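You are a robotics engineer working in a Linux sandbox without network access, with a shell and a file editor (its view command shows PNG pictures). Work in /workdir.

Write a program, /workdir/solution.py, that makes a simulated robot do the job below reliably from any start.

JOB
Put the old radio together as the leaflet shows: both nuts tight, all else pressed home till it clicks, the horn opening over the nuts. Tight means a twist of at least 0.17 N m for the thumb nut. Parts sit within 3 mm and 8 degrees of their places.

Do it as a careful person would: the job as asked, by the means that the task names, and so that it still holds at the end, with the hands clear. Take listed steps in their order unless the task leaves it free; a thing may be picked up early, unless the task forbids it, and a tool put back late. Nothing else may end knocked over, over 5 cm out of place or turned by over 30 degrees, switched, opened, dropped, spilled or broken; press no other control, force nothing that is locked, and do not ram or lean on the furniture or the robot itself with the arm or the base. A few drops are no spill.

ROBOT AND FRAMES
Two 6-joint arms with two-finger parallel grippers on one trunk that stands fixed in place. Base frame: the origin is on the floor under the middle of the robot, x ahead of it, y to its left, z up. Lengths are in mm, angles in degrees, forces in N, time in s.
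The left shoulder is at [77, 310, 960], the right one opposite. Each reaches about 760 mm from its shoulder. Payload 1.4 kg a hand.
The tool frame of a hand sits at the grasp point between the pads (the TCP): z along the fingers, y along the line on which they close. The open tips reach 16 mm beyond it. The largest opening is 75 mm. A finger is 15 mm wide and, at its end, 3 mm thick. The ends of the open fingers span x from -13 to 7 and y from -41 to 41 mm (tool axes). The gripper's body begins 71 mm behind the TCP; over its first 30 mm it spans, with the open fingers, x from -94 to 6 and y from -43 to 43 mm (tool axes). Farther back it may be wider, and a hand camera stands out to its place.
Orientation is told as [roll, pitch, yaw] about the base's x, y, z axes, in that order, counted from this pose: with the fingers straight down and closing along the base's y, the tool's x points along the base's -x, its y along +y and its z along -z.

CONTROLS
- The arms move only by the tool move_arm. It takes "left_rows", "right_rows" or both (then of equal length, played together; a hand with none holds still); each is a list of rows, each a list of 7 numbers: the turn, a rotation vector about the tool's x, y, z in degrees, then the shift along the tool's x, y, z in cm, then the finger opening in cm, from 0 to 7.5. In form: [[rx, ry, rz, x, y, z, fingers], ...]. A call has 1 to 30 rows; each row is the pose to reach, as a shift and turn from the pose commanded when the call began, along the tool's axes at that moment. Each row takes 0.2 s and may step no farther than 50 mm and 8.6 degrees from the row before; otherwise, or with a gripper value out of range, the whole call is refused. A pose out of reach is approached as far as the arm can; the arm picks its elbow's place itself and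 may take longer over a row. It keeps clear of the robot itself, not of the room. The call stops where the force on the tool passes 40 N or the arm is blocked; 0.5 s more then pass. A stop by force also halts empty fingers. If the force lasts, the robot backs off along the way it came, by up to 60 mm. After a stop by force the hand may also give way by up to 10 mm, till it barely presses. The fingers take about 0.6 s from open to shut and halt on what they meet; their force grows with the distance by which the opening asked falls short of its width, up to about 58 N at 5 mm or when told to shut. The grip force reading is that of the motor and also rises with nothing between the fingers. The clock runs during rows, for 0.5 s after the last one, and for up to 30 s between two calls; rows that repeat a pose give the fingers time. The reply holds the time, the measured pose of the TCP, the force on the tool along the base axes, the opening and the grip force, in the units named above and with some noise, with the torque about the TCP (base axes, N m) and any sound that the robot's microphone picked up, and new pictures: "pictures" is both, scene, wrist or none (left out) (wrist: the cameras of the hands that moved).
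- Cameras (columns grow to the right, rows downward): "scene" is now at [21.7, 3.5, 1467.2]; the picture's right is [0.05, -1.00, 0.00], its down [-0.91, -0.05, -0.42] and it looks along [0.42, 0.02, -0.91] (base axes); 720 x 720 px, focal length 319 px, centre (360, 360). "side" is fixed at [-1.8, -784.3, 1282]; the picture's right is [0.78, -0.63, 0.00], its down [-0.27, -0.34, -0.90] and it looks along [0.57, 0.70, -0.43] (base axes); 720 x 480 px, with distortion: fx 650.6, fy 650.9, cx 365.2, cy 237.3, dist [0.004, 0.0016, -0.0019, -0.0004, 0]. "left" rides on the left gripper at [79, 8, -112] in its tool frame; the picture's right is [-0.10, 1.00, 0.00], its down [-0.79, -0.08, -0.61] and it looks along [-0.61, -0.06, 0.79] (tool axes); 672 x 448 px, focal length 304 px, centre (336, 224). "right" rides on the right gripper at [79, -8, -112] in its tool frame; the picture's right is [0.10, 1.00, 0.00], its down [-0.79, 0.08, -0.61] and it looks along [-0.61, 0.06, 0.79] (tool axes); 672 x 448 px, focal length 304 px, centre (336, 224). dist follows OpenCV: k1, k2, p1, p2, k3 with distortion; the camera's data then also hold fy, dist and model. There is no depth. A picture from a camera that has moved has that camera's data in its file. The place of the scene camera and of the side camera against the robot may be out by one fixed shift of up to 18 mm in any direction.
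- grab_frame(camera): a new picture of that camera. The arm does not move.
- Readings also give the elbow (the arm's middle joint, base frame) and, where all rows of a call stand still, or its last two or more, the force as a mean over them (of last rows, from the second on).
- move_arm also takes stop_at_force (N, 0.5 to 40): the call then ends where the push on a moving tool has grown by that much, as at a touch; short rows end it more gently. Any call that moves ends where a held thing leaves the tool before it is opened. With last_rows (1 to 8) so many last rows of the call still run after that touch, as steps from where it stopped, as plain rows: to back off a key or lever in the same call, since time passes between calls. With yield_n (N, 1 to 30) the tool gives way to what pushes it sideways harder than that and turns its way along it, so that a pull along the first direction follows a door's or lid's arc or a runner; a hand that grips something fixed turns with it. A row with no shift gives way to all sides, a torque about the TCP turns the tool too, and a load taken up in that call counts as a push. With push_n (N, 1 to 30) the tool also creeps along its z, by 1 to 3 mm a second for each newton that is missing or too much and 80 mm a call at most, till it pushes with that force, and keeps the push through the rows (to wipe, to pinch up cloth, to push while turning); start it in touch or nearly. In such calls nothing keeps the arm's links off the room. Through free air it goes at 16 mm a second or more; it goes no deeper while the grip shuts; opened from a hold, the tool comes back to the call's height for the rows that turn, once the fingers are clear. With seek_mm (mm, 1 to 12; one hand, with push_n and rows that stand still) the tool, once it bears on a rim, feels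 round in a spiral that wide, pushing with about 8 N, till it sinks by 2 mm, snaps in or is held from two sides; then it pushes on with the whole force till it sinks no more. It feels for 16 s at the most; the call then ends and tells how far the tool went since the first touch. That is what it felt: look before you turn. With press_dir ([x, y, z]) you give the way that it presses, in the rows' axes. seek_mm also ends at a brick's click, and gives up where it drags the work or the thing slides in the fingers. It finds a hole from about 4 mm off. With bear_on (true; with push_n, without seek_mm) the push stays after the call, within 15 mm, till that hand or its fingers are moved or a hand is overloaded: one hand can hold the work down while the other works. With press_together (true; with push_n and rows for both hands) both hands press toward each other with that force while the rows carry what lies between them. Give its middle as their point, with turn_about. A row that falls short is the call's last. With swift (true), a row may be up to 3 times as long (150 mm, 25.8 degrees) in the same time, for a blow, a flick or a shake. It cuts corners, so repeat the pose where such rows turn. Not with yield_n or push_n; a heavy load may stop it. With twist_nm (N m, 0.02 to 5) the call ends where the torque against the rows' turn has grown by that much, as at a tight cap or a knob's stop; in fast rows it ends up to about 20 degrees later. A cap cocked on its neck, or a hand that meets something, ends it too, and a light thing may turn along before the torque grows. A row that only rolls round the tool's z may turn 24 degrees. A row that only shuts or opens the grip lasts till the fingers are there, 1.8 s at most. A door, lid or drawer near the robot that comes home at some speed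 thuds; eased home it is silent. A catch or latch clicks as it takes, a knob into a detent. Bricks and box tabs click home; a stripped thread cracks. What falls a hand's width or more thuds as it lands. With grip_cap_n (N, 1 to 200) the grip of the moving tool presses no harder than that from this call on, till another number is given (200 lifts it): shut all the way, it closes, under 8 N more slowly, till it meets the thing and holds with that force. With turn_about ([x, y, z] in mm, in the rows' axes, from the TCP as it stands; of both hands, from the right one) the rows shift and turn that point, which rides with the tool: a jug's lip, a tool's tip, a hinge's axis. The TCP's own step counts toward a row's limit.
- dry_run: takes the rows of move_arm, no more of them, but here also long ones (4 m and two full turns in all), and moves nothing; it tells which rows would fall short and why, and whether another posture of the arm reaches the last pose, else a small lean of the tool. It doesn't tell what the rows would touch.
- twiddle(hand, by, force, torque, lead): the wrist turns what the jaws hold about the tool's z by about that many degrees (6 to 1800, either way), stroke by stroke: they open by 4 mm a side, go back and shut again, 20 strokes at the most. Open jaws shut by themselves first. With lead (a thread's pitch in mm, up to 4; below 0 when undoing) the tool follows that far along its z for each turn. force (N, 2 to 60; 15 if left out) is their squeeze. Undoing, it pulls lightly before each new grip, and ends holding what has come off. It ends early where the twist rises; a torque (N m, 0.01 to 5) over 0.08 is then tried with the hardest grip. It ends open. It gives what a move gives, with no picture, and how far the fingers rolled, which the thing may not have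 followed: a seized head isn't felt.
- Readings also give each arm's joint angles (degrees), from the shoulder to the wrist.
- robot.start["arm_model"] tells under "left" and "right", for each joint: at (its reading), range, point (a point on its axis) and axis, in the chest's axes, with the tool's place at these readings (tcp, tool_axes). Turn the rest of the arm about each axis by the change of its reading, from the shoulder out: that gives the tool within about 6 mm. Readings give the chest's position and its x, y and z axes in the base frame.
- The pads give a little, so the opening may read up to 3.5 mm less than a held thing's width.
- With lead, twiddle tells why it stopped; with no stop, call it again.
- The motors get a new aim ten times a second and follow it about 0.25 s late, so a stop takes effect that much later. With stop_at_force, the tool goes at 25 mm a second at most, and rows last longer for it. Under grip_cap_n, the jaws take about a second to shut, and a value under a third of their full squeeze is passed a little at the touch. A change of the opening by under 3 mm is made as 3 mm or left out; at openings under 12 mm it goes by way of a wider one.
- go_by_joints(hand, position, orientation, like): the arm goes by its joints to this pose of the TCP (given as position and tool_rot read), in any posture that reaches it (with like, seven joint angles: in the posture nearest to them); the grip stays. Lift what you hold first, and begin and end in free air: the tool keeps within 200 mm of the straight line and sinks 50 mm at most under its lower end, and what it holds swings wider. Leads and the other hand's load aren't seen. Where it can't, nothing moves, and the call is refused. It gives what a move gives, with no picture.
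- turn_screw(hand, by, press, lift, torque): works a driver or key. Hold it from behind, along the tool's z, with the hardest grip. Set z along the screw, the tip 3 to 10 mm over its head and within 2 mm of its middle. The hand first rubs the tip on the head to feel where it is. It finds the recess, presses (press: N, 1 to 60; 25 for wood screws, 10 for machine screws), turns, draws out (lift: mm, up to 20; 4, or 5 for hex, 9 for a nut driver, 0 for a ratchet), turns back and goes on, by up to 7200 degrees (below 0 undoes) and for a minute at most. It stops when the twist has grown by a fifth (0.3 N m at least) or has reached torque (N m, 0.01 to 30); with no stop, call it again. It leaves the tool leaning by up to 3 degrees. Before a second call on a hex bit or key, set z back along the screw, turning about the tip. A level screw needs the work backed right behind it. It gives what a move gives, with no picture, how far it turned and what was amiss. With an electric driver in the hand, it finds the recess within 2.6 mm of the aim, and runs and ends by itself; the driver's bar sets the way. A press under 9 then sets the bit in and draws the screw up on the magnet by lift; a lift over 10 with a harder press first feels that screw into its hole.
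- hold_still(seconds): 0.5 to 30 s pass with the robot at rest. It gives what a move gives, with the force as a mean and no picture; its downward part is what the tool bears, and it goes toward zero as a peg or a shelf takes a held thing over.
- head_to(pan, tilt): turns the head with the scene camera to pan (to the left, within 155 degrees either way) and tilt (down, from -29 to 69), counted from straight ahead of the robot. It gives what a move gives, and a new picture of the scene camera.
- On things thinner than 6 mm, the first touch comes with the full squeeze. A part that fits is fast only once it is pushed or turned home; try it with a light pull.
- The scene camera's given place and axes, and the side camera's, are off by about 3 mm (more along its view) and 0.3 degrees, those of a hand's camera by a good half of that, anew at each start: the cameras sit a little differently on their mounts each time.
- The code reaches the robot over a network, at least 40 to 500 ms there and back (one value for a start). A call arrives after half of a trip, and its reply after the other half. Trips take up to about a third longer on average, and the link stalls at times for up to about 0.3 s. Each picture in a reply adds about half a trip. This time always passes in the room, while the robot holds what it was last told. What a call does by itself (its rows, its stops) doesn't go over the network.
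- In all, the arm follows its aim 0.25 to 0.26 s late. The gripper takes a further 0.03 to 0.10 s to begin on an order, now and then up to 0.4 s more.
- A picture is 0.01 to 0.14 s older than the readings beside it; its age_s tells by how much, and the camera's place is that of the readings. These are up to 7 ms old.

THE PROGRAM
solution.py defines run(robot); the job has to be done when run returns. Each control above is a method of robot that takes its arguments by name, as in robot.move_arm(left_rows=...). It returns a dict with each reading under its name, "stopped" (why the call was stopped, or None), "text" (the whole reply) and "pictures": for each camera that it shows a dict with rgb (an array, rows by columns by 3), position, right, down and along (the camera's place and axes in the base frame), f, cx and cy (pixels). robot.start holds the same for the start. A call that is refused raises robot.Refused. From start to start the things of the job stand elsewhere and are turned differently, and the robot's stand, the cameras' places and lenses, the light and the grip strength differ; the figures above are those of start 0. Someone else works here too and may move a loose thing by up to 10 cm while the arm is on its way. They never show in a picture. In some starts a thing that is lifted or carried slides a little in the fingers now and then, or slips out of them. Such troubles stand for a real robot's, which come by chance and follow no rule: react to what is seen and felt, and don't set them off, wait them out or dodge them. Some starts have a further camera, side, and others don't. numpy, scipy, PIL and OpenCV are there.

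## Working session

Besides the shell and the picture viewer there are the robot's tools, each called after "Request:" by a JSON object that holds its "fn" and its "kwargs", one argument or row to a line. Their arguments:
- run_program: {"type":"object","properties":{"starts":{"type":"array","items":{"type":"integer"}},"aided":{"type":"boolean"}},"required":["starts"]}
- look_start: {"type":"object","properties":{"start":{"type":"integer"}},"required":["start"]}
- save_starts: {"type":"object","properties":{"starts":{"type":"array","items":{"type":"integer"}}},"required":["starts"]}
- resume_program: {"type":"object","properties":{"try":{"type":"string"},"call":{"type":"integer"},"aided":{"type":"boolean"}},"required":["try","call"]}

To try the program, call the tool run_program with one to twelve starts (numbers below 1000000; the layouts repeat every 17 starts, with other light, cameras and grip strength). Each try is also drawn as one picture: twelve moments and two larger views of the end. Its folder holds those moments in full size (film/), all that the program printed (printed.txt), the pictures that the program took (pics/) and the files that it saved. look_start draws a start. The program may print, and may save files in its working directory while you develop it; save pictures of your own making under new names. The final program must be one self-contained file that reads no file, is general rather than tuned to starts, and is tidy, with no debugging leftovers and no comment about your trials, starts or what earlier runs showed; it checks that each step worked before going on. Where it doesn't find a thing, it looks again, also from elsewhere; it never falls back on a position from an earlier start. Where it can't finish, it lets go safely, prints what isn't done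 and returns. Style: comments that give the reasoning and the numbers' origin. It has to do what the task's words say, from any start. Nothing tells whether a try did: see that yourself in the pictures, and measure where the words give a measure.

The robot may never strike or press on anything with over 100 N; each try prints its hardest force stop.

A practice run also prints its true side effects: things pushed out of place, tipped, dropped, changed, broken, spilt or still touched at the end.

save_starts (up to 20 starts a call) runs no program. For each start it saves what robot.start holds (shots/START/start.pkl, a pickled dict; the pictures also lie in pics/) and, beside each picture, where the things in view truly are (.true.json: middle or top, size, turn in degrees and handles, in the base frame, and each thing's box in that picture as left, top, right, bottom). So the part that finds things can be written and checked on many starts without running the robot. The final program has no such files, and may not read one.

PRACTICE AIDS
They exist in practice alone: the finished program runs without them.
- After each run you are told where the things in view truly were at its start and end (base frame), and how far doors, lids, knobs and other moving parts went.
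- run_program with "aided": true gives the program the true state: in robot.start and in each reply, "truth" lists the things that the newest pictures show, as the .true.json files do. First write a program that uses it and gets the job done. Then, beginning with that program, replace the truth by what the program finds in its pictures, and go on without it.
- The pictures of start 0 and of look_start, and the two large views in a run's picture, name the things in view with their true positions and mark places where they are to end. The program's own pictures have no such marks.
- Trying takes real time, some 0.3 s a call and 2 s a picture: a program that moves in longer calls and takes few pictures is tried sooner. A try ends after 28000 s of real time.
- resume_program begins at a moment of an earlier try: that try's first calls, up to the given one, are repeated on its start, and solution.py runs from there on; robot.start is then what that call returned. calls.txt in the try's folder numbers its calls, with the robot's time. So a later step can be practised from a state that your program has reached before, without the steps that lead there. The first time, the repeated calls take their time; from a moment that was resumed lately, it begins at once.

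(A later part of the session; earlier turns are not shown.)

```bash
cd /workdir; sed -n 1,360p src/g_work.py
```

```text
# ---------------------------------------------------------------------------------------------
# The work.
# ---------------------------------------------------------------------------------------------

# A part finds its hole from a good mm off, and the cameras aim about as well. So it is tried at
# the points of a honeycomb round the aim, the nearest first.
SPOTS = np.vstack([(0, 0)] + [
    radius * carry(turn(Z, first + np.array([0, 180, 60, 240, 120, 300])), X)[:, :2]
    for radius, first in ((1.7, 0), (2.9, 30), (3.4, 0))])
# It hovers this far over the rim and is sent this far past it.
HOVER, PLUNGE = 3, 8.5
# A nut bites 6.5 mm above its seat and goes down by 1 mm a turn. It needs 0.17 N m, and the
# wrist's friction may add some tenths to the reading.
THREAD, TIGHT = 6.5, 0.45
# A part is given up after so many setbacks.
PATIENCE = 12
# A picture that shows nothing of use may leave a fit without data, which is a setback as well.
TROUBLES = (Setback, ValueError, IndexError, cv2.error)


class Worker:
    def __init__(self, robot):
        self.robot, self.bench = robot, Bench()
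        self.arms = [Arm(robot, "left"), Arm(robot, "right")]
        self.planner = Planner(self.bench, self.arms)
        # The bench as the working hand last saw it, and where the other watches the horn from.
        self.near, self.posts = self.bench, []

    # ----- Getting ready

    def get_ready(self):
        for arm in self.arms:
            # The hands start high above the table and only draw farther off.
            arm.travel(np.linspace(arm.q, arm.parked, 30))
        for pan, tilt in [(0, 56), (0, 45), (15, 62), (-15, 62)]:
            picture = self.robot.head_to(pan=pan, tilt=tilt)["pictures"]["scene"]
            if self.bench.first_sight(picture):
                break
        else:
            raise Setback("the cabinet is not to be seen")
        self.bench.survey(picture)
        TRACE("survey", self.bench, picture)
        for arm in self.arms:
            self.calibrate(arm)

    def viewpoints(self, arm, centre, nearest, farthest, aside=0, askance=0, count=3000):
        """Joint angles, well clear of everything, at which the hand's camera looks at `centre`.

        aside:   how many mm to the left or right of it they may look instead.
        askance: how many degrees to a side of the picture it may show.
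        Gives also by how many degrees each line of sight slants.
        """
        yaw, tilt, lean, aside, askance, far = self.planner.random.uniform(
            (-130, -70, -35, -aside, -askance, nearest), (130, 40, 35, aside, askance, farthest),
            (count, 6)).T
        tools = turn(Z, yaw) @ turn(Y, tilt) @ turn(X, lean) @ FINGERS_DOWN
        # Off the picture's middle, by 18 degrees or to one side, the fingers do not hide it.
        sight = carry(tools @ turn(Y, -20 - 0.6 * np.abs(askance)) @ turn(X, askance), Z)
        tools[:, :3, 3] = (centre + np.outer(aside, Y) - sight * far[:, None]
                           - carry(tools, arm.mount[:3, 3]))
        q, slant = arm.joints(tools), angle(sight, -Z)
        some = (arm.slack(q) > 8) & (slant < 60 + np.abs(askance) / 3)
        centres, radii = arm.balls(q[some], 75)
        some[some] = self.bench.clearance(centres, radii + 20) > 20
        return q[some], slant[some]

    def calibrate(self, arm):
        """Finds the joints' offsets and the camera's seat from views of the cabinet."""
        bench, sightings = self.bench, []
        views = self.viewpoints(arm, bench.cabinet[:3, 3], 220, 340, 80)[0]
        # The task's figures: joints up to 6 degrees off, the head camera up to 18 mm, a hand's
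        # camera about 2 mm and 0.2 degrees. Play and sag blur each view by 0.15 degrees, 0.7 mm.
        spread, start = np.repeat([3.0, 12, 2, 0.2], (6, 3, 3, 3)), arm.errors.copy()
        blur = np.diag(np.repeat([0.15, 0.7], 3) ** 2)

        def miss(errors, q, camera):
            off = inv(arm.camera(q, errors)) @ camera
            return np.concatenate([turn_of(off), off[..., :3, 3]], -1)

        def misses(errors):
            return np.concatenate([(errors - start) / spread] + [
                root @ miss(errors, q, camera) for q, camera, root in sightings])

        unsure = np.diag(spread ** 2)
        for _ in range(min(16, len(views))):
            slopes = np.stack([miss(arm.errors + 0.1 * step, views, arm.camera(views)) / 0.1
                               for step in np.eye(15)], -1)
            doubts = slopes @ unsure @ np.swapaxes(slopes, 1, 2)
            # The view that tells the most is next, if it is not far to go.
            k = np.argmax(np.linalg.slogdet(doubts + blur)[1] - np.abs(views - arm.q).max(1) / 60)
            goal, views = views[k], np.delete(views, k, 0)
            degrees = np.clip(2 * np.sqrt(np.diag(doubts[k])[:3].max()), 0.6, 4.5)
            try:
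                self.go(arm, goal, spare=5 * degrees)
            except Setback:
                continue
            view = bench.look(arm)
            T, found, weight = bench.find_cabinet(view, arm, degrees)
            TRACE("calibration", view, CABINET, T, found, degrees)
            if found > 0.62:
                root = np.linalg.inv(np.linalg.cholesky(np.linalg.inv(weight) + blur))
                sightings.append((arm.q, bench.cabinet @ inv(T) @ view.T, root))
                solution = least_squares(misses, arm.errors, loss="soft_l1", f_scale=2)
                arm.errors, unsure = solution.x, np.linalg.inv(solution.jac.T @ solution.jac)
                TRACE("errors", arm, solution.fun[15:])
            if len(sightings) == 7:
                return
        if len(sightings) < 4:
            raise Setback(f"the {arm.name} hand's camera does not find the cabinet")

    # ----- Moving

    def go(self, arm, goal, spare=0):
        """Takes the arm through free air to these joint angles, with the other out of the way."""
        if not self.planner.other(arm).held:
            self.park(self.planner.other(arm))
        if arm.slack(goal) < -3:
            raise Setback("it is out of reach")
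        if not arm.travel(self.planner.route(arm, goal, spare), 0.6 if arm.held else 1):
            arm.mind_load()
            raise Setback("the arm was stopped on its way")

    def park(self, arm):
        if not arm.away and not arm.travel(self.planner.route(arm, arm.parked)):
            raise Setback("the arm was stopped on its way back")

    @staticmethod
    def edge_along(arm, way):
        """Shifts the hand by `way`, or by as much of it as is within reach."""
        path = arm.joints(line(arm.tool(), shift(way) @ arm.tool(), 4))
        some = np.logical_and.accumulate(arm.slack(path) > min(-3, arm.slack(arm.q) - 1))
        if some.any():
            arm.travel(path[some], 0.4)

    # ----- Finding

    def survey(self, afresh=False):
        for arm in self.arms:
            self.park(arm)
        for thing in self.bench.things * afresh:
            thing.T = thing.known = None
        picture = self.robot.grab_frame(camera="scene")["pictures"]["scene"]
        self.bench.survey(picture)
        TRACE("survey", self.bench, picture)

    def look_at(self, point, far, slant=0, thing=None):
        """A view of a point from about so far off and so aslant, by the hand better placed for it."""
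        best, marks = (np.inf, None, None), point + grid((-8, 8), (-8, 8), [3])
        for arm in self.arms:
            views, slants = self.viewpoints(arm, point, far - 20, far + 30)
            costs = (np.abs(slants - slant) / 12 + np.abs(views - arm.q).max(1) / 50
                     - arm.side * point[1] / 200)
            if thing and len(views):
                costs += 4 * self.bench.hidden(marks, arm.camera(views)[:, :3, 3], thing).mean(1)
            if len(views) and costs.min() < best[0]:
                best = (costs.min(), arm, views[costs.argmin()])
        _, arm, goal = best
        if arm is None:
            raise Setback("no hand's camera gets a view of it")
        self.go(arm, goal)
        return arm, self.bench.look(arm)

    def inspect(self, thing):
        """Takes a close look at a thing and its neighbours. Tells whether it is really there."""
        shape, neighbours = thing.kind.shape, self.bench.neighbours(thing, 45)
        # From straight above brass glares, a tall thing hides its foot and a fallen one does not
        # show which side is up.
        steep = shape.high[2] * thing.T[2, 2] < 70 and thing.lost is None
        for slant in (22, 45) if steep else (45, 22):
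            try:
                arm, view = self.look_at(thing.middle, 195 + 1.2 * shape.radius, slant, thing)
            except Setback:
                continue
            for other in neighbours:
                self.bench.find_loose(view, arm, other, False)
            if self.bench.find_loose(view, arm, thing, True):
                for other in neighbours:
                    if other.T is not other.known and clash(shape, thing.T, other.kind.shape, other.T):
                        other.T = None
                return True
        return False

    def suspects(self, thing, just_laid):
        """Poses in which a thing may lie, the likeliest first. It looks about as more are wanted."""
        bench, rest = self.bench, thing.kind.rests[0]
        if just_laid:
            yield thing.T
        for _ in range(3):
            self.survey()
            poses = [T for T in (thing.T, thing.known) if T is not None]
            poses += [shift(point) @ rest for point in bench.strays]
            if thing.lost is not None:
                poses.sort(key=lambda T: np.linalg.norm(T[:3, 3] - thing.lost))
            yield from poses[:4]
        # The head camera may have taken it for another thing of about its size.
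        for other in bench.things:
            alike = other.kind is not thing.kind and 0.6 < other.kind.shape.radius / thing.kind.shape.radius < 1.6
            if alike and other.T is not None and other.T is not other.known and not self.inspect(other):
                (x, y, _), other.T = other.middle, None
                yield shift((x, y, bench.table)) @ rest
        # The hands' cameras see behind what the head's cannot.
        points = bench.cabinet[:2, 3] + grid((40, -160), (0, 300, -300))
        for x, y in points if thing.lost is None else [thing.lost[:2], *points]:
            try:
                view = self.look_at(np.array([x, y, bench.table]), 330)[1]
            except Setback:
                continue
            thing.T = None
            bench.find_things(view, [thing])
            if thing.T is not None:
                yield thing.T

    def locate(self, thing, just_laid):
        """Makes sure where a thing lies now: someone may have moved it, or it may have fallen."""
        thing.mistakes = []
        for T in self.suspects(thing, just_laid):
            if all(np.linalg.norm(carry(T, thing.kind.shape.middle) - point) > 15 for point in thing.mistakes):
                thing.T = T
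                if self.inspect(thing):
                    return
                thing.mistakes.append(thing.middle)
                thing.T, thing.known = None, None if thing.known is T else thing.known
        raise Setback("it is not to be found")

    # ----- Taking and laying down

    def reach_round(self, arm, thing, aim):
        """Brings the open fingers round a thing, along their own line, to the pose `aim`."""
        goal = aim
        # The joints' play swallows small corrections, so a poor arrival is made again from 12 mm
        # back, and each time a larger miss and a firmer touch are put up with.
        for back, mm, newtons in ((0.6 * STAND_OFF, 1.5, 8), (12, 2.5, 12), (12, 3.5, 18)):
            if not arm.straight(goal @ shift(-back * Z), goal, free=False):
                break
            # In free air the force reads 3 N at the most, and the wrist ends up within 0.8 degrees.
            above = (arm.tool() - aim)[2, 3]
            low = above < 7 and self.bench.clearance(*arm.balls(arm.q, arm.opening), thing) < 10
            grounded = low and arm.force[2] > 4
            if grounded:
                # The fingertips are on the table, which thus lies higher than it seemed.
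                goal = shift((above + 0.5) * Z) @ aim
            off = inv(arm.tool()) @ goal
            TRACE("at grip", thing, off, above, arm.force)
            clear = np.linalg.norm(turn_of(off)) < 1.3 and arm.force[2] < newtons
            if clear and np.linalg.norm(off[:3, 3] * (1, 0.5, 1)) < mm:
                return
            if not grounded:
                if not clear:
                    break
                arm.allow_for_sag()
        raise Setback("the fingers met something")

    def grasp(self, move):
        bench, arm, thing, kind = self.bench, move.arm, move.thing, move.thing.kind
        width, grip, place = kind.widths[move.grip], kind.grips[move.grip], thing.place
        thing.T, thing.known, thing.place, arm.gap = move.start, move.start, None, width + ROOM
        self.go(arm, arm.joints(move.start @ grip @ shift(-STAND_OFF * Z)))
        view = bench.look(arm)
        cabinet = None if place is None else bench.find_socket(view, arm, place[:3, 3])
        if cabinet is not None:
            thing.T = cabinet @ inv(bench.cabinet) @ move.start
        elif not bench.confirm(view, arm, thing):
            raise Mishap("it is not where it was")
        aim = thing.T @ grip
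        TRACE("take", thing, inv(move.start @ grip) @ aim)
        self.reach_round(arm, thing, aim)
        off = inv(arm.tool()) @ aim
        arm.fingers(0)
        TRACE("gripped", arm, thing, width)
        if not -5 < arm.opening - width < 4.5:
            arm.fingers(width + ROOM)
            raise Setback("the fingers did not close on it as they should")
        # The pads bring it to their middle and square to them; the rest of the miss remains.
        arm.anchor = arm.grip = shift(off[:3, 3] * (1, 0, 1)) @ turn(Y, turn_of(off)[1]) @ inv(grip)
        arm.held, arm.taken = thing, (thing.T, arm.tool())
        thing.T = thing.known = None

    def lift(self, arm):
        self.edge_along(arm, LIFT * Z)
        self.check_hold(arm)

    def check_hold(self, arm):
        """Looks how the part sits in the hand. Gives the view."""
        arm.mind_load()
        view = self.bench.look(arm)
        self.bench.find_held(view, arm)
        return view

    def lay_down(self, arm, end, planned):
        """Lays the held part at `end`. `planned` is the tool's pose for that if it has not slid."""
        bench, thing = self.bench, arm.held
        self.go(arm, arm.joints(shift(LIFT * Z) @ planned))
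        self.check_hold(arm)
        level, tool = bench.level(carry(end, thing.kind.shape.middle)), end @ inv(arm.grip)
        q = arm.joints(tool)
        if arm.slack(q) < -2 or bench.clearance(*arm.balls(q, arm.opening + ROOM)) < -2:
            # It has slid too far for that, and is let go of where it first touches.
            lowest = carry(planned @ arm.grip, thing.kind.shape.points)[:, 2].min()
            tool = shift(max(level - lowest, -2) * Z) @ planned
        # The table's height is known to some 1.5 mm. The joints' friction may once pass for a touch.
        for _ in range(2):
            if arm.straight(shift(-1.5 * Z) @ tool, speed=0.25, free=False, stop_at_force=14):
                break
        TRACE("laid", arm, arm.part @ inv(end), arm.command - arm.q)
        self.let_go(arm, ROOM)
        thing.T = thing.known = end
        usual = any(angle(end[2, :3], rest[2, :3]) < 5 for rest in thing.kind.rests[:thing.kind.usual])
        thing.lost = None if usual else end[:3, 3]
        self.edge_along(arm, -STAND_OFF * arm.tool()[:3, 2])

    @staticmethod
    def let_go(arm, room):
        arm.fingers(arm.opening + 2 + room)
        arm.held = None

    def recover(self):
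        """After a setback: lays down what is held, and draws the hands off."""
        for arm in self.arms:
            if arm.loaded:
                self.lift(arm)
                self.lay_down(arm, *(self.planner.resting_place(arm) or arm.taken))
                continue
            if arm.held:
                arm.held.lost = arm.part[:3, 3]
            if arm.gap == 0:
                self.let_go(arm, RELEASE)
            if self.bench.clearance(*arm.balls(arm.q, arm.opening)) < 15:
                self.edge_along(arm, -STAND_OFF * arm.tool()[:3, 2])

    # ----- Fitting

    @staticmethod
    def dip(arm, seat, rim, spot, depth):
        """Brings the held part over its seat, `spot` beside it, and lowers it past the rim."""
        part, wrist = arm.part, arm.links(arm.q)[1]
        ahead = unit((seat[:3, 3] - wrist[:3, 3]) * (1, 1, 0))
        # A part that misses is swept ahead as the wrist folds, so it starts a little short.
        over = shift((spot[0] - 0.5) * ahead + spot[1] * np.cross(Z, ahead) + (rim + HOVER) * Z) @ seat
        # The swing joint has 2 mm of backlash, so it always comes in from the same side.
        aside = shift(3 * unit(np.cross(Z, seat[:3, 3] - arm.base))) @ over
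        raised = shift(max(over[2, 3] - part[2, 3], 0) * Z) @ part
        poses = [line(part, raised, 3), line(raised, aside, 3, 2), [aside], line(aside, over, 1.5), [over]]
        if depth:
            poses += [line(over, shift(-(HOVER + depth) * Z) @ over, 2)]
        path = arm.reaching(np.concatenate(poses) @ inv(arm.grip))
        if not arm.follow(np.vstack([path, path[-1]]), free=not depth):
            arm.mind_load()
            raise Setback("the hand was stopped over the seat")

    def watch_posts(self, arm, at):
        """Two poses of the other arm from which its camera sees the held horn's plug and `at`."""
        bench, other = self.bench, self.planner.other(arm)
        views = self.viewpoints(other, at + 15 * Z, 200, 360, askance=40, count=40000)[0]
        views = views[self.planner.apart(other, *other.balls(views, 75)) > 40][:400]
        if len(views) < 2:
            raise Setback("the other hand gets no view of its place")
        other.fingers(75)
        cameras, view = other.camera(views), bench.look(other)
```

```bash
cd /workdir; sed -n 360,702p src/g_work.py
```

```text
        cameras, view = other.camera(views), bench.look(other)
        eyes, free = cameras[:, :3, 3], cv2.erode(view.free, np.ones((21, 21)))

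        def shown(points):
            """Which of these points would lie in each picture, and not behind its own fingers."""
            pixels = view.project(carry(view.T @ inv(cameras), points))[0]
            return view.at(free, pixels.reshape(-1, 2)).reshape(len(views), -1) > 0

        # Lines of sight to the near half of the socket's rim and to the plug above it.
        toward = unit((eyes - at) * (1, 1, 0))
        marks = np.stack([at + 27 * carry(turn(Z, degrees), toward) + height * Z
                          for degrees in (-80, 0, 80) for height in (4, 25, 45)], 1)
        clear = shown(marks) & ~bench.hidden(marks, eyes)
        clear &= self.planner.apart(other, sight_lines(marks, eyes), 0) > 1
        # The neck and the bell's rim tell how it leans.
        whole = shown(carry(arm.part, HORN.shape.hoops[::3, :3])).mean(1) + shown(carry(arm.part, HORN.shape.creases[::9, :3])).mean(1)
        costs = (6 * (~clear).mean(1) + 1.5 * (2 - whole) + np.linalg.norm(eyes - at, axis=1) / 150
                 + np.abs(angle(eyes - at, Z) - 55) / 25)
        # Depth comes from the angle between the two.
        pairs = (costs[:, None] + costs + np.abs(views[:, None] - views).max(2) / 100
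                 + 60 / (1 + np.minimum(angle(eyes[:, None] - at, eyes - at), 60)))
        pair = list(np.unravel_index(pairs.argmin(), pairs.shape))
        TRACE("posts", len(views), pairs.min(), (eyes - at)[pair].tolist(), clear[pair].mean(1), whole[pair])
        return list(views[pair])

    def find_place(self, view, arm, place):
        """The cabinet's pose as this hand sees it at a part's place. It may have been nudged."""
        self.near = copy.copy(self.bench)
        self.near.cabinet = self.bench.find_socket(view, arm, place[:3, 3])
        if self.near.cabinet is None:
            raise Setback("its place is not to be seen")
        return self.near.cabinet

    def sight(self, arm, place, touching=False):
        """The poses of the held part's seat and of that part, as a camera sees them together."""
        bench, other = self.bench, self.planner.other(arm)
        arm.mind_load()
        if arm.held.kind is not HORN:
            view = bench.look(arm) if touching else self.check_hold(arm)
            return self.find_place(view, arm, place) @ place, arm.part
        # The horn's bell hides plug and socket from the hand that holds it.
        socket, views = carry(bench.cabinet, (*place[:2, 3], 0)), []
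        self.posts, other.gap = self.posts[::-1] or self.watch_posts(arm, socket), 75
        for post in self.posts:
            if np.abs(other.q - post).max() > 2:
                self.go(other, post)
            view = bench.look(other)
            view.hide_balls(*arm.balls(arm.q, arm.opening))
            cabinet = self.find_place(bench.without(view, arm), other, place)
            view = bench.without(view, other, HORN.shape, shift(socket + 5 * Z - HORN.shape.middle))
            view.T = bench.cabinet @ inv(cabinet) @ view.T
            views.append(view)
        part = bench.find_horn(views, arm)
        if part is None:
            raise Setback("its plug is not to be seen")
        self.near = bench
        return bench.cabinet @ place, part

    def line_up(self, arm, place, rim):
        """Brings the held part just over its place. Gives that place as the hand sees it."""
        for _ in range(4):
            seat, part = self.sight(arm, place)
            arm.grip = inv(arm.tool()) @ part
            if arm.held.kind.round:
                # Only its axis matters, so the hand need not turn about that.
                seat = pose(swing(part[:3, 2], seat[:3, 2])[:3, :3] @ part[:3, :3], seat[:3, 3])
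            elif arm.held.kind is HORN:
                # Its plug is round, and 2 of the 8 degrees allowed spare the arm 10 mm of reach.
                seat = seat @ turn(Z, np.clip(turn_of(inv(seat) @ part)[2], -2, 2))
            miss = inv(shift((rim + HOVER) * Z) @ seat) @ part
            TRACE("line up", arm, miss, inv(self.bench.cabinet @ place) @ seat)
            q = arm.joints(shift(np.outer((0, rim), Z)) @ seat @ inv(arm.grip))
            if self.near.clearance(*arm.balls(q, arm.opening)).min() < -4:
                raise Setback("it sits so in the fingers that they would hit the radio")
            if np.linalg.norm(miss[:3, 3] * (1, 1, 0.5)) < 3.5 and np.linalg.norm(turn_of(miss)) < 2:
                break
            self.dip(arm, seat, rim, (0, 0), 0)
        return seat

    def depth(self, arm, place, rim):
        """How far past the rim a camera sees the held part; 0 if it has gone down beside it."""
        seat, part = self.sight(arm, place, touching=True)
        arm.grip, (*aside, height) = inv(arm.tool()) @ part, (part - seat)[:3, 3]
        TRACE("seen", (part - seat)[:3, 3] - rim * Z)
        return (rim - height) * (np.linalg.norm(aside) < 4.5 and height > -4.5)

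    def plug_in(self, arm, place, rim, gently):
        """Gets the held part into its hole or onto its pins and presses it down."""
        # On the rim a part seems up to 2.6 mm low, and a valve meets its springs 3 to 5 mm down.
        # The link has no click to vouch for it, but drops all of its 11 mm.
        least = 6.5 if arm.held.kind is LINK else 2.9
        for spot in SPOTS:
            # A miss may shift it in the fingers, so it is lined up anew each time.
            seat = self.line_up(arm, place, rim)
            TRACE("lined up", self, arm, seat, np.any(spot))
            self.dip(arm, seat, rim, spot, PLUNGE)
            TRACE("dip", arm, seat, rim, spot)
            arm.bear(pose(seat[:3, :3], [*arm.part[:2, 3], max(seat[2, 3], arm.part[2, 3] - 5)]), 2.5)
            TRACE("light", arm, seat, rim, spot)
            # Even on the rim the readings sink by 2 to 5 mm as the arm gives, so a camera decides.
            if self.depth(arm, place, rim) > least or "snap" in arm.heard:
                self.press_home(arm, pose(seat[:3, :3], [*arm.part[:2, 3], seat[2, 3]]), gently)
                if gently or "snap" in arm.heard or self.depth(arm, place, rim) > least:
                    return
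            self.dip(arm, seat, rim, (0, 0), 0)
        raise Setback("it did not find its hole")

    @staticmethod
    def press_home(arm, seat, gently):
        """Pushes with 5 N, or harder and harder till it clicks; the task names up to 30 N."""
        aim, upright = seat, seat @ inv(arm.grip)
        for force in range(5, 6 if gently else 36, 2):
            if "snap" in arm.heard or not arm.bear(aim, force):
                break
            TRACE("push", arm, seat, force)
            # It clicks only if it stands within 2 or 3 degrees of upright. So the hand gives way
            # to the couple on it, and makes up for drifting sideways as the wrist winds up.
            seat = turn(arm.couple(force), 1, seat[:3, 3]) @ seat
            drift = (arm.strained - upright)[:3, 3] * (1, 1, 0)
            aim = pose(seat[:3, :3], aim[:3, 3] - 0.7 * drift)
        for force in (3, 0):
            arm.bear(seat, force)
        TRACE("push", arm, seat, 0)

    def stroke(self, arm, thing, nut, grip):
        """The tool's poses, degree by degree, that turn a nut as far clockwise as there is room."""
        tools = nut @ turn(Z, -np.arange(181)) @ grip
        q = arm.joints(tools[::5])
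        free = (arm.slack(q) > -1) & (self.near.clearance(*arm.balls(q, 25), thing) > -1)
        # Whole eighths of a turn, so that the fingers meet its flats again.
        span = 5 * (np.argmin(np.r_[free, False]) - 1) // 45 * 45
        if span < 45:
            raise Setback("the hand has no room to turn it")
        return tools[:span + 1]

    def start_nut(self, arm, place, rim):
        """Sets the held nut on its stud and turns it till the thread has taken it."""
        for spot in SPOTS[:9]:
            seat = self.line_up(arm, place, rim)
            TRACE("lined up", self, arm, seat, np.any(spot))
            self.dip(arm, seat, rim, spot, 3)
            nut = pose(seat[:3, :3], arm.part[:3, 3])
            tools = self.stroke(arm, arm.held, nut, inv(arm.grip))
            arm.bear(nut, 4.5)
            TRACE("push", arm, seat, 4.5)
            path = arm.paced(arm.joints(tools), 0.9)
            for rows in np.array_split(path, 2):
                arm.aim = rows[-1]
                arm.play(arm.wound(rows, -4.5 * Z))
            TRACE("push", arm, seat, "turned", len(tools))
            if self.holds_fast(arm):
                return len(tools)
            arm.travel(arm.joints(shift(10 * Z) @ tools[::-1]), 0.9)
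        raise Setback("it does not take to its thread")

    @staticmethod
    def holds_fast(arm):
        """Tries the held part with a light pull. If that does not lift it, the hand goes back."""
        before = arm.tool()
        for pull in (6, 10):
            arm.travel(arm.joints(line(arm.tool(), shift(pull * Z) @ before, 4)), 0.3, free=False)
            TRACE("push", arm, before @ arm.grip, "pulled", (arm.tool() - before)[2, 3])
            # The arm gives by half of the way, or a little more. In free air 3 N read at the most.
            if (arm.tool() - before)[2, 3] < 0.6 * pull or arm.force[2] < -4:
                arm.travel(arm.joints(line(arm.tool(), before, 4)), 0.3, free=False)
                return True
        return False

    @staticmethod
    def wring(arm, tools, slow):
        """Turns a nut along a stroke, the first `slow` degrees step by step.

        Gives how far it went and whether it is tight.
        """
        path, at = arm.joints(tools), 0
        while at < len(path) - 1:
            if at < slow:
                at = min(at + 3, len(path) - 1)
                arm.follow(path[[at, at]], free=False)
            elif arm.travel(path[at:], free=False, twist_nm=0.15):
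                at = len(path) - 1
            else:
                at = max(at, np.linalg.norm(turn_of(inv(tools) @ arm.tool()), axis=1).argmin())
                slow = at + 15
            TRACE("wring", at, arm, arm.torque, arm.reply[arm.name + "_ft_force"], arm.reply[arm.name + "_grasp_force"], arm.heard)
            if arm.torque[2] > TIGHT:
                return at, True
        return at, False

    def tighten(self, move):
        """Runs a nut down its stud, stroke by stroke, till two grips in a row find it tight."""
        bench, arm, thing = self.bench, move.arm, move.thing
        place, grip, width = inv(bench.cabinet) @ move.end, NUT.grips[move.grip], NUT.widths[move.grip]
        arm.gap, phase, tight = width + RELEASE + 2, 0, 0
        self.go(arm, arm.joints(shift(LIFT * Z) @ move.end @ grip))
        for k in range(70):
            if k % 3 == 0 or phase:
                cabinet = self.find_place(bench.look(arm), arm, place)
            nut = shift(max(THREAD - thing.turned / 360, 0) * Z) @ cabinet @ place
            tools = self.stroke(arm, thing, nut, grip)
            arm.straight(shift(14 * Z) @ tools[phase], tools[phase], speed=0.4)
            arm.fingers(0)
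            TRACE("regrip", k, arm, inv(bench.cabinet) @ cabinet, arm.reply[arm.name + "_ft_force"])
            gripped, empty = abs(arm.opening - width) < 4, arm.opening < 4
            went, felt = self.wring(arm, tools[phase:], 15 * bool(tight)) if gripped else (0, False)
            thing.turned, phase = thing.turned + went, (phase + went) % 45
            tight = felt * (1 + tight * (went < 20))
            arm.fingers(width + RELEASE + 2)
            self.edge_along(arm, 14 * Z)
            TRACE("nut", self, arm, thing, tight)
            if not gripped:
                thing.place = None if empty else thing.place
                raise Setback("the fingers did not close on it as they should")
            # Before it has made its six turns, the torque more likely comes of a brushing finger.
            if tight >= (2 if thing.turned > 0.85 * 360 * THREAD else 5):
                return
            back = shift(14 * Z) @ tools[:np.linalg.norm(turn_of(inv(tools) @ arm.tool()), axis=1).argmin() + 1]
            arm.travel(arm.joints(back[::-1]), 2.2, swift=True)
        raise Setback("it does not get tight")

    def fit_in(self, move, seated):
        """Sets the held part in its place, unless it is `seated` there already, and lets go.

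        Tells whether it is home, or has yet to be turned or pressed in another grip.
        """
        bench, arm, thing, kind = self.bench, move.arm, move.thing, move.thing.kind
        place, rim = inv(bench.cabinet) @ move.end, DEPTHS[bench.things.index(thing)]
        tool = move.end @ kind.grips[move.grip]
        gently = kind in (LINK, NUT) or kind is HORN and not seated and tipping(arm, move.end, tool) > TIPPY
        arm.heard, self.posts = "", []
        if seated:
            self.press_home(arm, arm.taken[0], gently)
        else:
            self.lift(arm)
            self.go(arm, arm.joints(shift((rim + 14) * Z) @ tool))
            if kind is NUT:
                thing.turned = self.start_nut(arm, place, rim)
            else:
                self.plug_in(arm, place, rim, gently)
        home = kind is LINK or kind is not NUT and "snap" in arm.heard
        # Round the horn there is room, and a finger that brushed it now would tip it.
        room, back = (ROOM, STAND_OFF) if kind is HORN else (RELEASE, 30)
        self.let_go(arm, room)
        thing.lost, thing.place = None, place
        self.edge_along(arm, back * (Z if kind is NUT else -arm.tool()[:3, 2]))
        TRACE("fitted", self, arm, thing)
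        if home or gently:
            return home
        # Another grip may press it home. If that has failed too, it is taken out once more.
        if seated:
            thing.T, thing.known, thing.place = move.end, move.end, None
        raise Setback("it did not click")

    def stands_true(self, thing):
        """Whether a part that was left loose in its socket still stands within 5 degrees."""
        place, seat = thing.place, self.bench.cabinet @ thing.place
        thing.T, thing.known, thing.place = seat, seat, None
        if self.inspect(thing) and np.linalg.norm(turn_of(inv(seat) @ thing.T)) < 5:
            thing.T, thing.known, thing.place = None, None, place
        TRACE("stands", inv(seat) @ (seat if thing.T is None else thing.T))
        return thing.place is not None

    def choose(self, thing, shunned):
        """The next move: of the thing itself, or of a neighbour that lies in its way."""
        planner, own = self.planner, shunned[thing.kind]
        if thing.place is not None:
            move = planner.seated_move(thing, own)
        else:
            moves = (planner.next_move(other, shunned[other.kind], thing) for other in planner.hindrances(thing))
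            move = next(filter(None, moves), None) or planner.next_move(thing, own)
        if move is None:
            # What seems to be in the way may be a mistake.
            self.survey(afresh=True)
            raise Setback("no hand can take it as it lies")
        return move

    def mount(self, thing):
        """Gets one part from wherever it lies into its place. Tells whether that worked."""
        shunned, setbacks = {kind: np.zeros((2, len(kind.grips))) for kind in PARTS}, 0
        just_laid = False
        for _ in range(3 * PATIENCE):
            move = None
            try:
                self.recover()
                seated = thing.place is not None and (thing.kind is not HORN or self.stands_true(thing))
                if not seated:
                    self.locate(thing, just_laid)
                elif setbacks:
                    self.survey()
                move, just_laid = self.choose(thing, shunned), False
                if seated and thing.kind is NUT:
                    self.tighten(move)
                    return True
                self.grasp(move)
                if not move.final:
                    self.lift(move.arm)
                    self.lay_down(move.arm, move.end, move.end @ move.thing.kind.grips[move.grip])
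                    just_laid = True
                    continue
                if self.fit_in(move, seated):
                    return True
            except TROUBLES as setback:
                print(f"{thing.kind.name}: {setback}")
                TRACE("SETBACK", setback)
                blame = 0.25 if isinstance(setback, Mishap) else 1 if move else 3
                setbacks, just_laid = setbacks + blame, False
                if setbacks > PATIENCE:
                    break
                if move:
                    # The next try is to differ from this one.
                    grips = move.thing.kind.grips
                    off = inv(grips[move.grip]) @ grips
                    unlike = np.linalg.norm(off[:, :3, 3], axis=1) / 20 + np.linalg.norm(turn_of(off), axis=1) / 25
                    shunned[move.thing.kind][self.arms.index(move.arm)] += 1.5 * blame * np.exp(-unlike)
        return False

    def stand_down(self):
        """Leaves both hands empty and clear of the table."""
        for _ in range(3):
            try:
                self.recover()
                for arm in self.arms:
                    self.park(arm)
                return
            except TROUBLES as setback:
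                print(f"drawing back: {setback}")
                TRACE("SETBACK", setback)


def run(robot):
    worker, done = Worker(robot), 0
    try:
        worker.get_ready()
    except Setback as setback:
        print(setback)
    else:
        # The leaflet's order is kept, so a part that fails ends the work.
        while done < len(PARTS) and worker.mount(worker.bench.things[done]):
            done += 1
    if worker.bench.cabinet is not None:
        worker.stand_down()
    left = ", ".join(kind.name for kind in PARTS[done:])
    print(f"Not fitted: {left}." if left else "The radio is put together.")
```

```bash
cd /workdir; awk '$1>=1395 && $1<=1440' runs/028_start79/log.txt | cut -c1-200 | head -120
```

```text
1395.1   stray 144 [ 588.7 -291.   743.8]
1395.1   stray 124 [353.7 484.1 743.8]
1395.1   stray 92 [355.5  68.1 743.8]
1395.1   stray 42 [594.6 300.1 743.8]
1395.1   stray 24 [432.4 235.5 743.8]
1395.1   stray 16 [413.6 461.8 743.8]
1395.2 survey #141 cabinet [580.4  51.1 807.8] [ 0.  0. -0.] []
1399.6    look 467
1399.8    loose #142 0.88 103.41 1.00 [433.6 -74.2 743.6] z [-0.0, -0.0, 1.0]
1399.8    loose #143 0.88 103.06 0.90 [433.7 -74.3 743.6] z [-0.0, -0.0, 1.0]
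1399.9    loose #144 0.66 95.66 0.75 [434.9 -73.2 761.3] z [0.0, 0.01, -1.0]
1400.1    loose #145 0.38 77.56 0.75 [425.9 -78.6 756. ] z [0.85, 0.52, -0.0]
1400.1    loose #146 0.38 77.55 0.75 [428.7 -81.9 756.1] z [0.58, 0.82, -0.0]
1400.3    loose #147 0.35 83.12 0.75 [428.6 -71.1 746.9] z [0.59, -0.2, 0.78]
1400.4    loose #148 0.44 83.02 0.75 [435.6 -79.8 746.7] z [-0.04, 0.62, 0.79]
1400.6 PLAN thumb nut R grip 16 at [-2.1  0.  20.8] z [0.34, -0.0, -0.94] cost 5.3 take 1.4 put 3.9 final
1404.0    look 469
1404.1    loose #149 0.96 [434.7 -73.3 744.2] z [-0.0, -0.0, 1.0]
1404.1   take thumb nut [-1.6  0.2  0. ] [ 0.   0.2 -0. ]
1405.9   at grip thumb nut [1.9 1.1 0.4] [-0.2  0.3  0.1] 1.04 [-3.1 -2.2  1.4]
1407.1   at grip thumb nut [ 0.6 -0.3 -0.4] [0.1 0.1 0.1] -0.14 [-4.  -2.2  1.5]
1408.4   gripped right gap 23.8 thumb nut 24.80
1411.5    look 474
1411.6    held #150 0.94 55.75 [432.8 -71.4 777.8] z [0.01, -0.0, 1.0]
1413.7   call 475 STOPPED stopped in row 6 (right hand): the held thing left the tool; the commanded pose is now the measured one
1413.7   SETBACK it slipped out of the fingers
1420.5 survey #151 cabinet [580.4  51.1 807.8] [ 0.  0. -0.] []
1423.8    look 480
1424.0    loose #152 0.86 60.70 1.00 [437.5 -39.8 743. ] z [0.0, -0.0, 1.0]
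1424.0    loose #153 0.86 61.87 0.90 [437.6 -39.8 742.9] z [0.0, 0.0, 1.0]
1424.1    loose #154 0.74 68.41 0.90 [440.4 -37.3 760.8] z [0.0, 0.0, -1.0]
1424.3    loose #155 0.56 56.52 0.90 [426.4 -47.  755.7] z [0.84, 0.54, 0.01]
1424.4    loose #156 0.45 56.24 0.90 [429.7 -50.4 755.9] z [0.59, 0.81, 0.0]
1424.4    loose #157 0.51 48.58 0.90 [424.8 -38.4 756. ] z [0.97, -0.25, 0.0]
1424.4    loose #158 0.48 46.44 0.90 [446.8 -43.7 756.1] z [-0.97, 0.25, 0.0]
1424.5    loose #159 0.48 50.28 0.90 [437.2 -29.4 756.1] z [-0.12, -0.99, 0.01]
1424.5    loose #160 0.56 53.81 0.90 [443.7 -33.  755.7] z [-0.67, -0.74, -0.0]
1424.7    loose #161 0.37 48.04 0.90 [432.2 -34.7 746.8] z [0.35, -0.5, 0.79]
1424.8    loose #162 0.38 51.05 0.90 [434.8 -34.2 746.8] z [0.17, -0.59, 0.79]
1424.8    loose #163 0.40 48.95 0.90 [441.7 -44.4 746.9] z [-0.51, 0.34, 0.79]
1424.9    loose #164 0.30 43.80 0.90 [438.7 -45.  747.2] z [-0.21, 0.58, 0.79]
1424.9    loose #165 0.49 49.06 0.90 [442.9 -40.5 746.9] z [-0.61, -0.02, 0.79]
1425.0    loose #166 0.38 41.44 0.90 [428.8 -39.8 746.8] z [0.61, -0.07, 0.79]
1425.3 PLAN thumb nut R grip 16 at [-2.1  0.  20.8] z [0.34, -0.0, -0.94] cost 6.1 take 1.4 put 3.9 final
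1427.6    look 482
1427.8    loose #167 0.87 [439.9 -37.1 740.4] z [0.0, -0.0, 1.0]
1427.8   take thumb nut [-1.2  2.9  3.2] [ 0.  -0.1 -0. ]
1428.9   at grip thumb nut [-0.2 -0.  -0.8] [-0.3 -0.1 -0.4] -0.87 [-4.7 -2.9  1.4]
1429.7   gripped right gap 23.8 thumb nut 24.80
1431.9    look 486
1432.0    held #168 0.60 32.11 [440.  -36.8 774.7] z [-0.04, -0.0, 1.0]
1432.0    held #169 0.63 33.96 [439.1 -36.9 775.5] z [-0.04, -0.0, 1.0]
1432.0    held #170 0.57 30.85 [440.5 -36.8 772.9] z [0.02, -0.01, 1.0]
1432.0    held #171 0.40 18.80 [482.3 -37.4 749.1] z [0.11, -0.01, 0.99]
1432.1    held #172 0.64 32.64 [440.7 -36.8 773.5] z [-0.01, -0.01, 1.0]
1432.1    held #173 0.67 33.55 [438.7 -36.9 775.9] z [-0.04, -0.0, 1.0]
1432.1    held #174 0.63 33.40 [439.1 -36.9 775.5] z [-0.04, -0.0, 1.0]
1432.1    held #175 0.60 33.27 [439.2 -36.9 775.4] z [-0.04, -0.0, 1.0]
1432.2    held #176 0.56 32.65 [450.7 -36.9 771.9] z [-0.55, 0.01, 0.83]
1438.0    look 488
1438.2    held #177 0.57 13.04 [538.1 -96.4 838.5] z [0.02, -0.01, 1.0]
1438.2    held #178 0.61 12.25 [538.1 -96.9 838.6] z [0.03, 0.0, 1.0]
1438.2    held #179 0.44 10.96 [536.8 -83.6 831.7] z [0.04, -0.38, 0.92]
1438.2    held #180 0.47 9.22 [ 539.2 -113.1  850.4] z [0.0, 0.34, 0.94]
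1438.2    held #181 0.62 13.34 [538.3 -96.4 837.6] z [0.02, 0.02, 1.0]
1438.2    held #182 0.47 10.04 [ 539.2 -114.7  852. ] z [0.0, 0.32, 0.95]
1438.3    held #183 0.58 11.66 [537.9 -97.1 839.1] z [0.04, -0.02, 1.0]
1438.3    held #184 0.53 11.49 [ 539.  -112.2  849.2] z [0.01, 0.37, 0.93]
1438.3    held #185 0.60 12.76 [538.5 -96.3 838. ] z [0.0, 0.0, 1.0]
1438.9    socket #186 0.83 [582.9  51.9 809.8] z [-0.0, -0.01, 1.0]
1438.9   line up right gap 23.8 [-1.6  3.5 10.7] [ 1.5 -0.5 -0. ] [ 0.6 -3.2  1. ] [-0.2 -0.3 -0. ]
```

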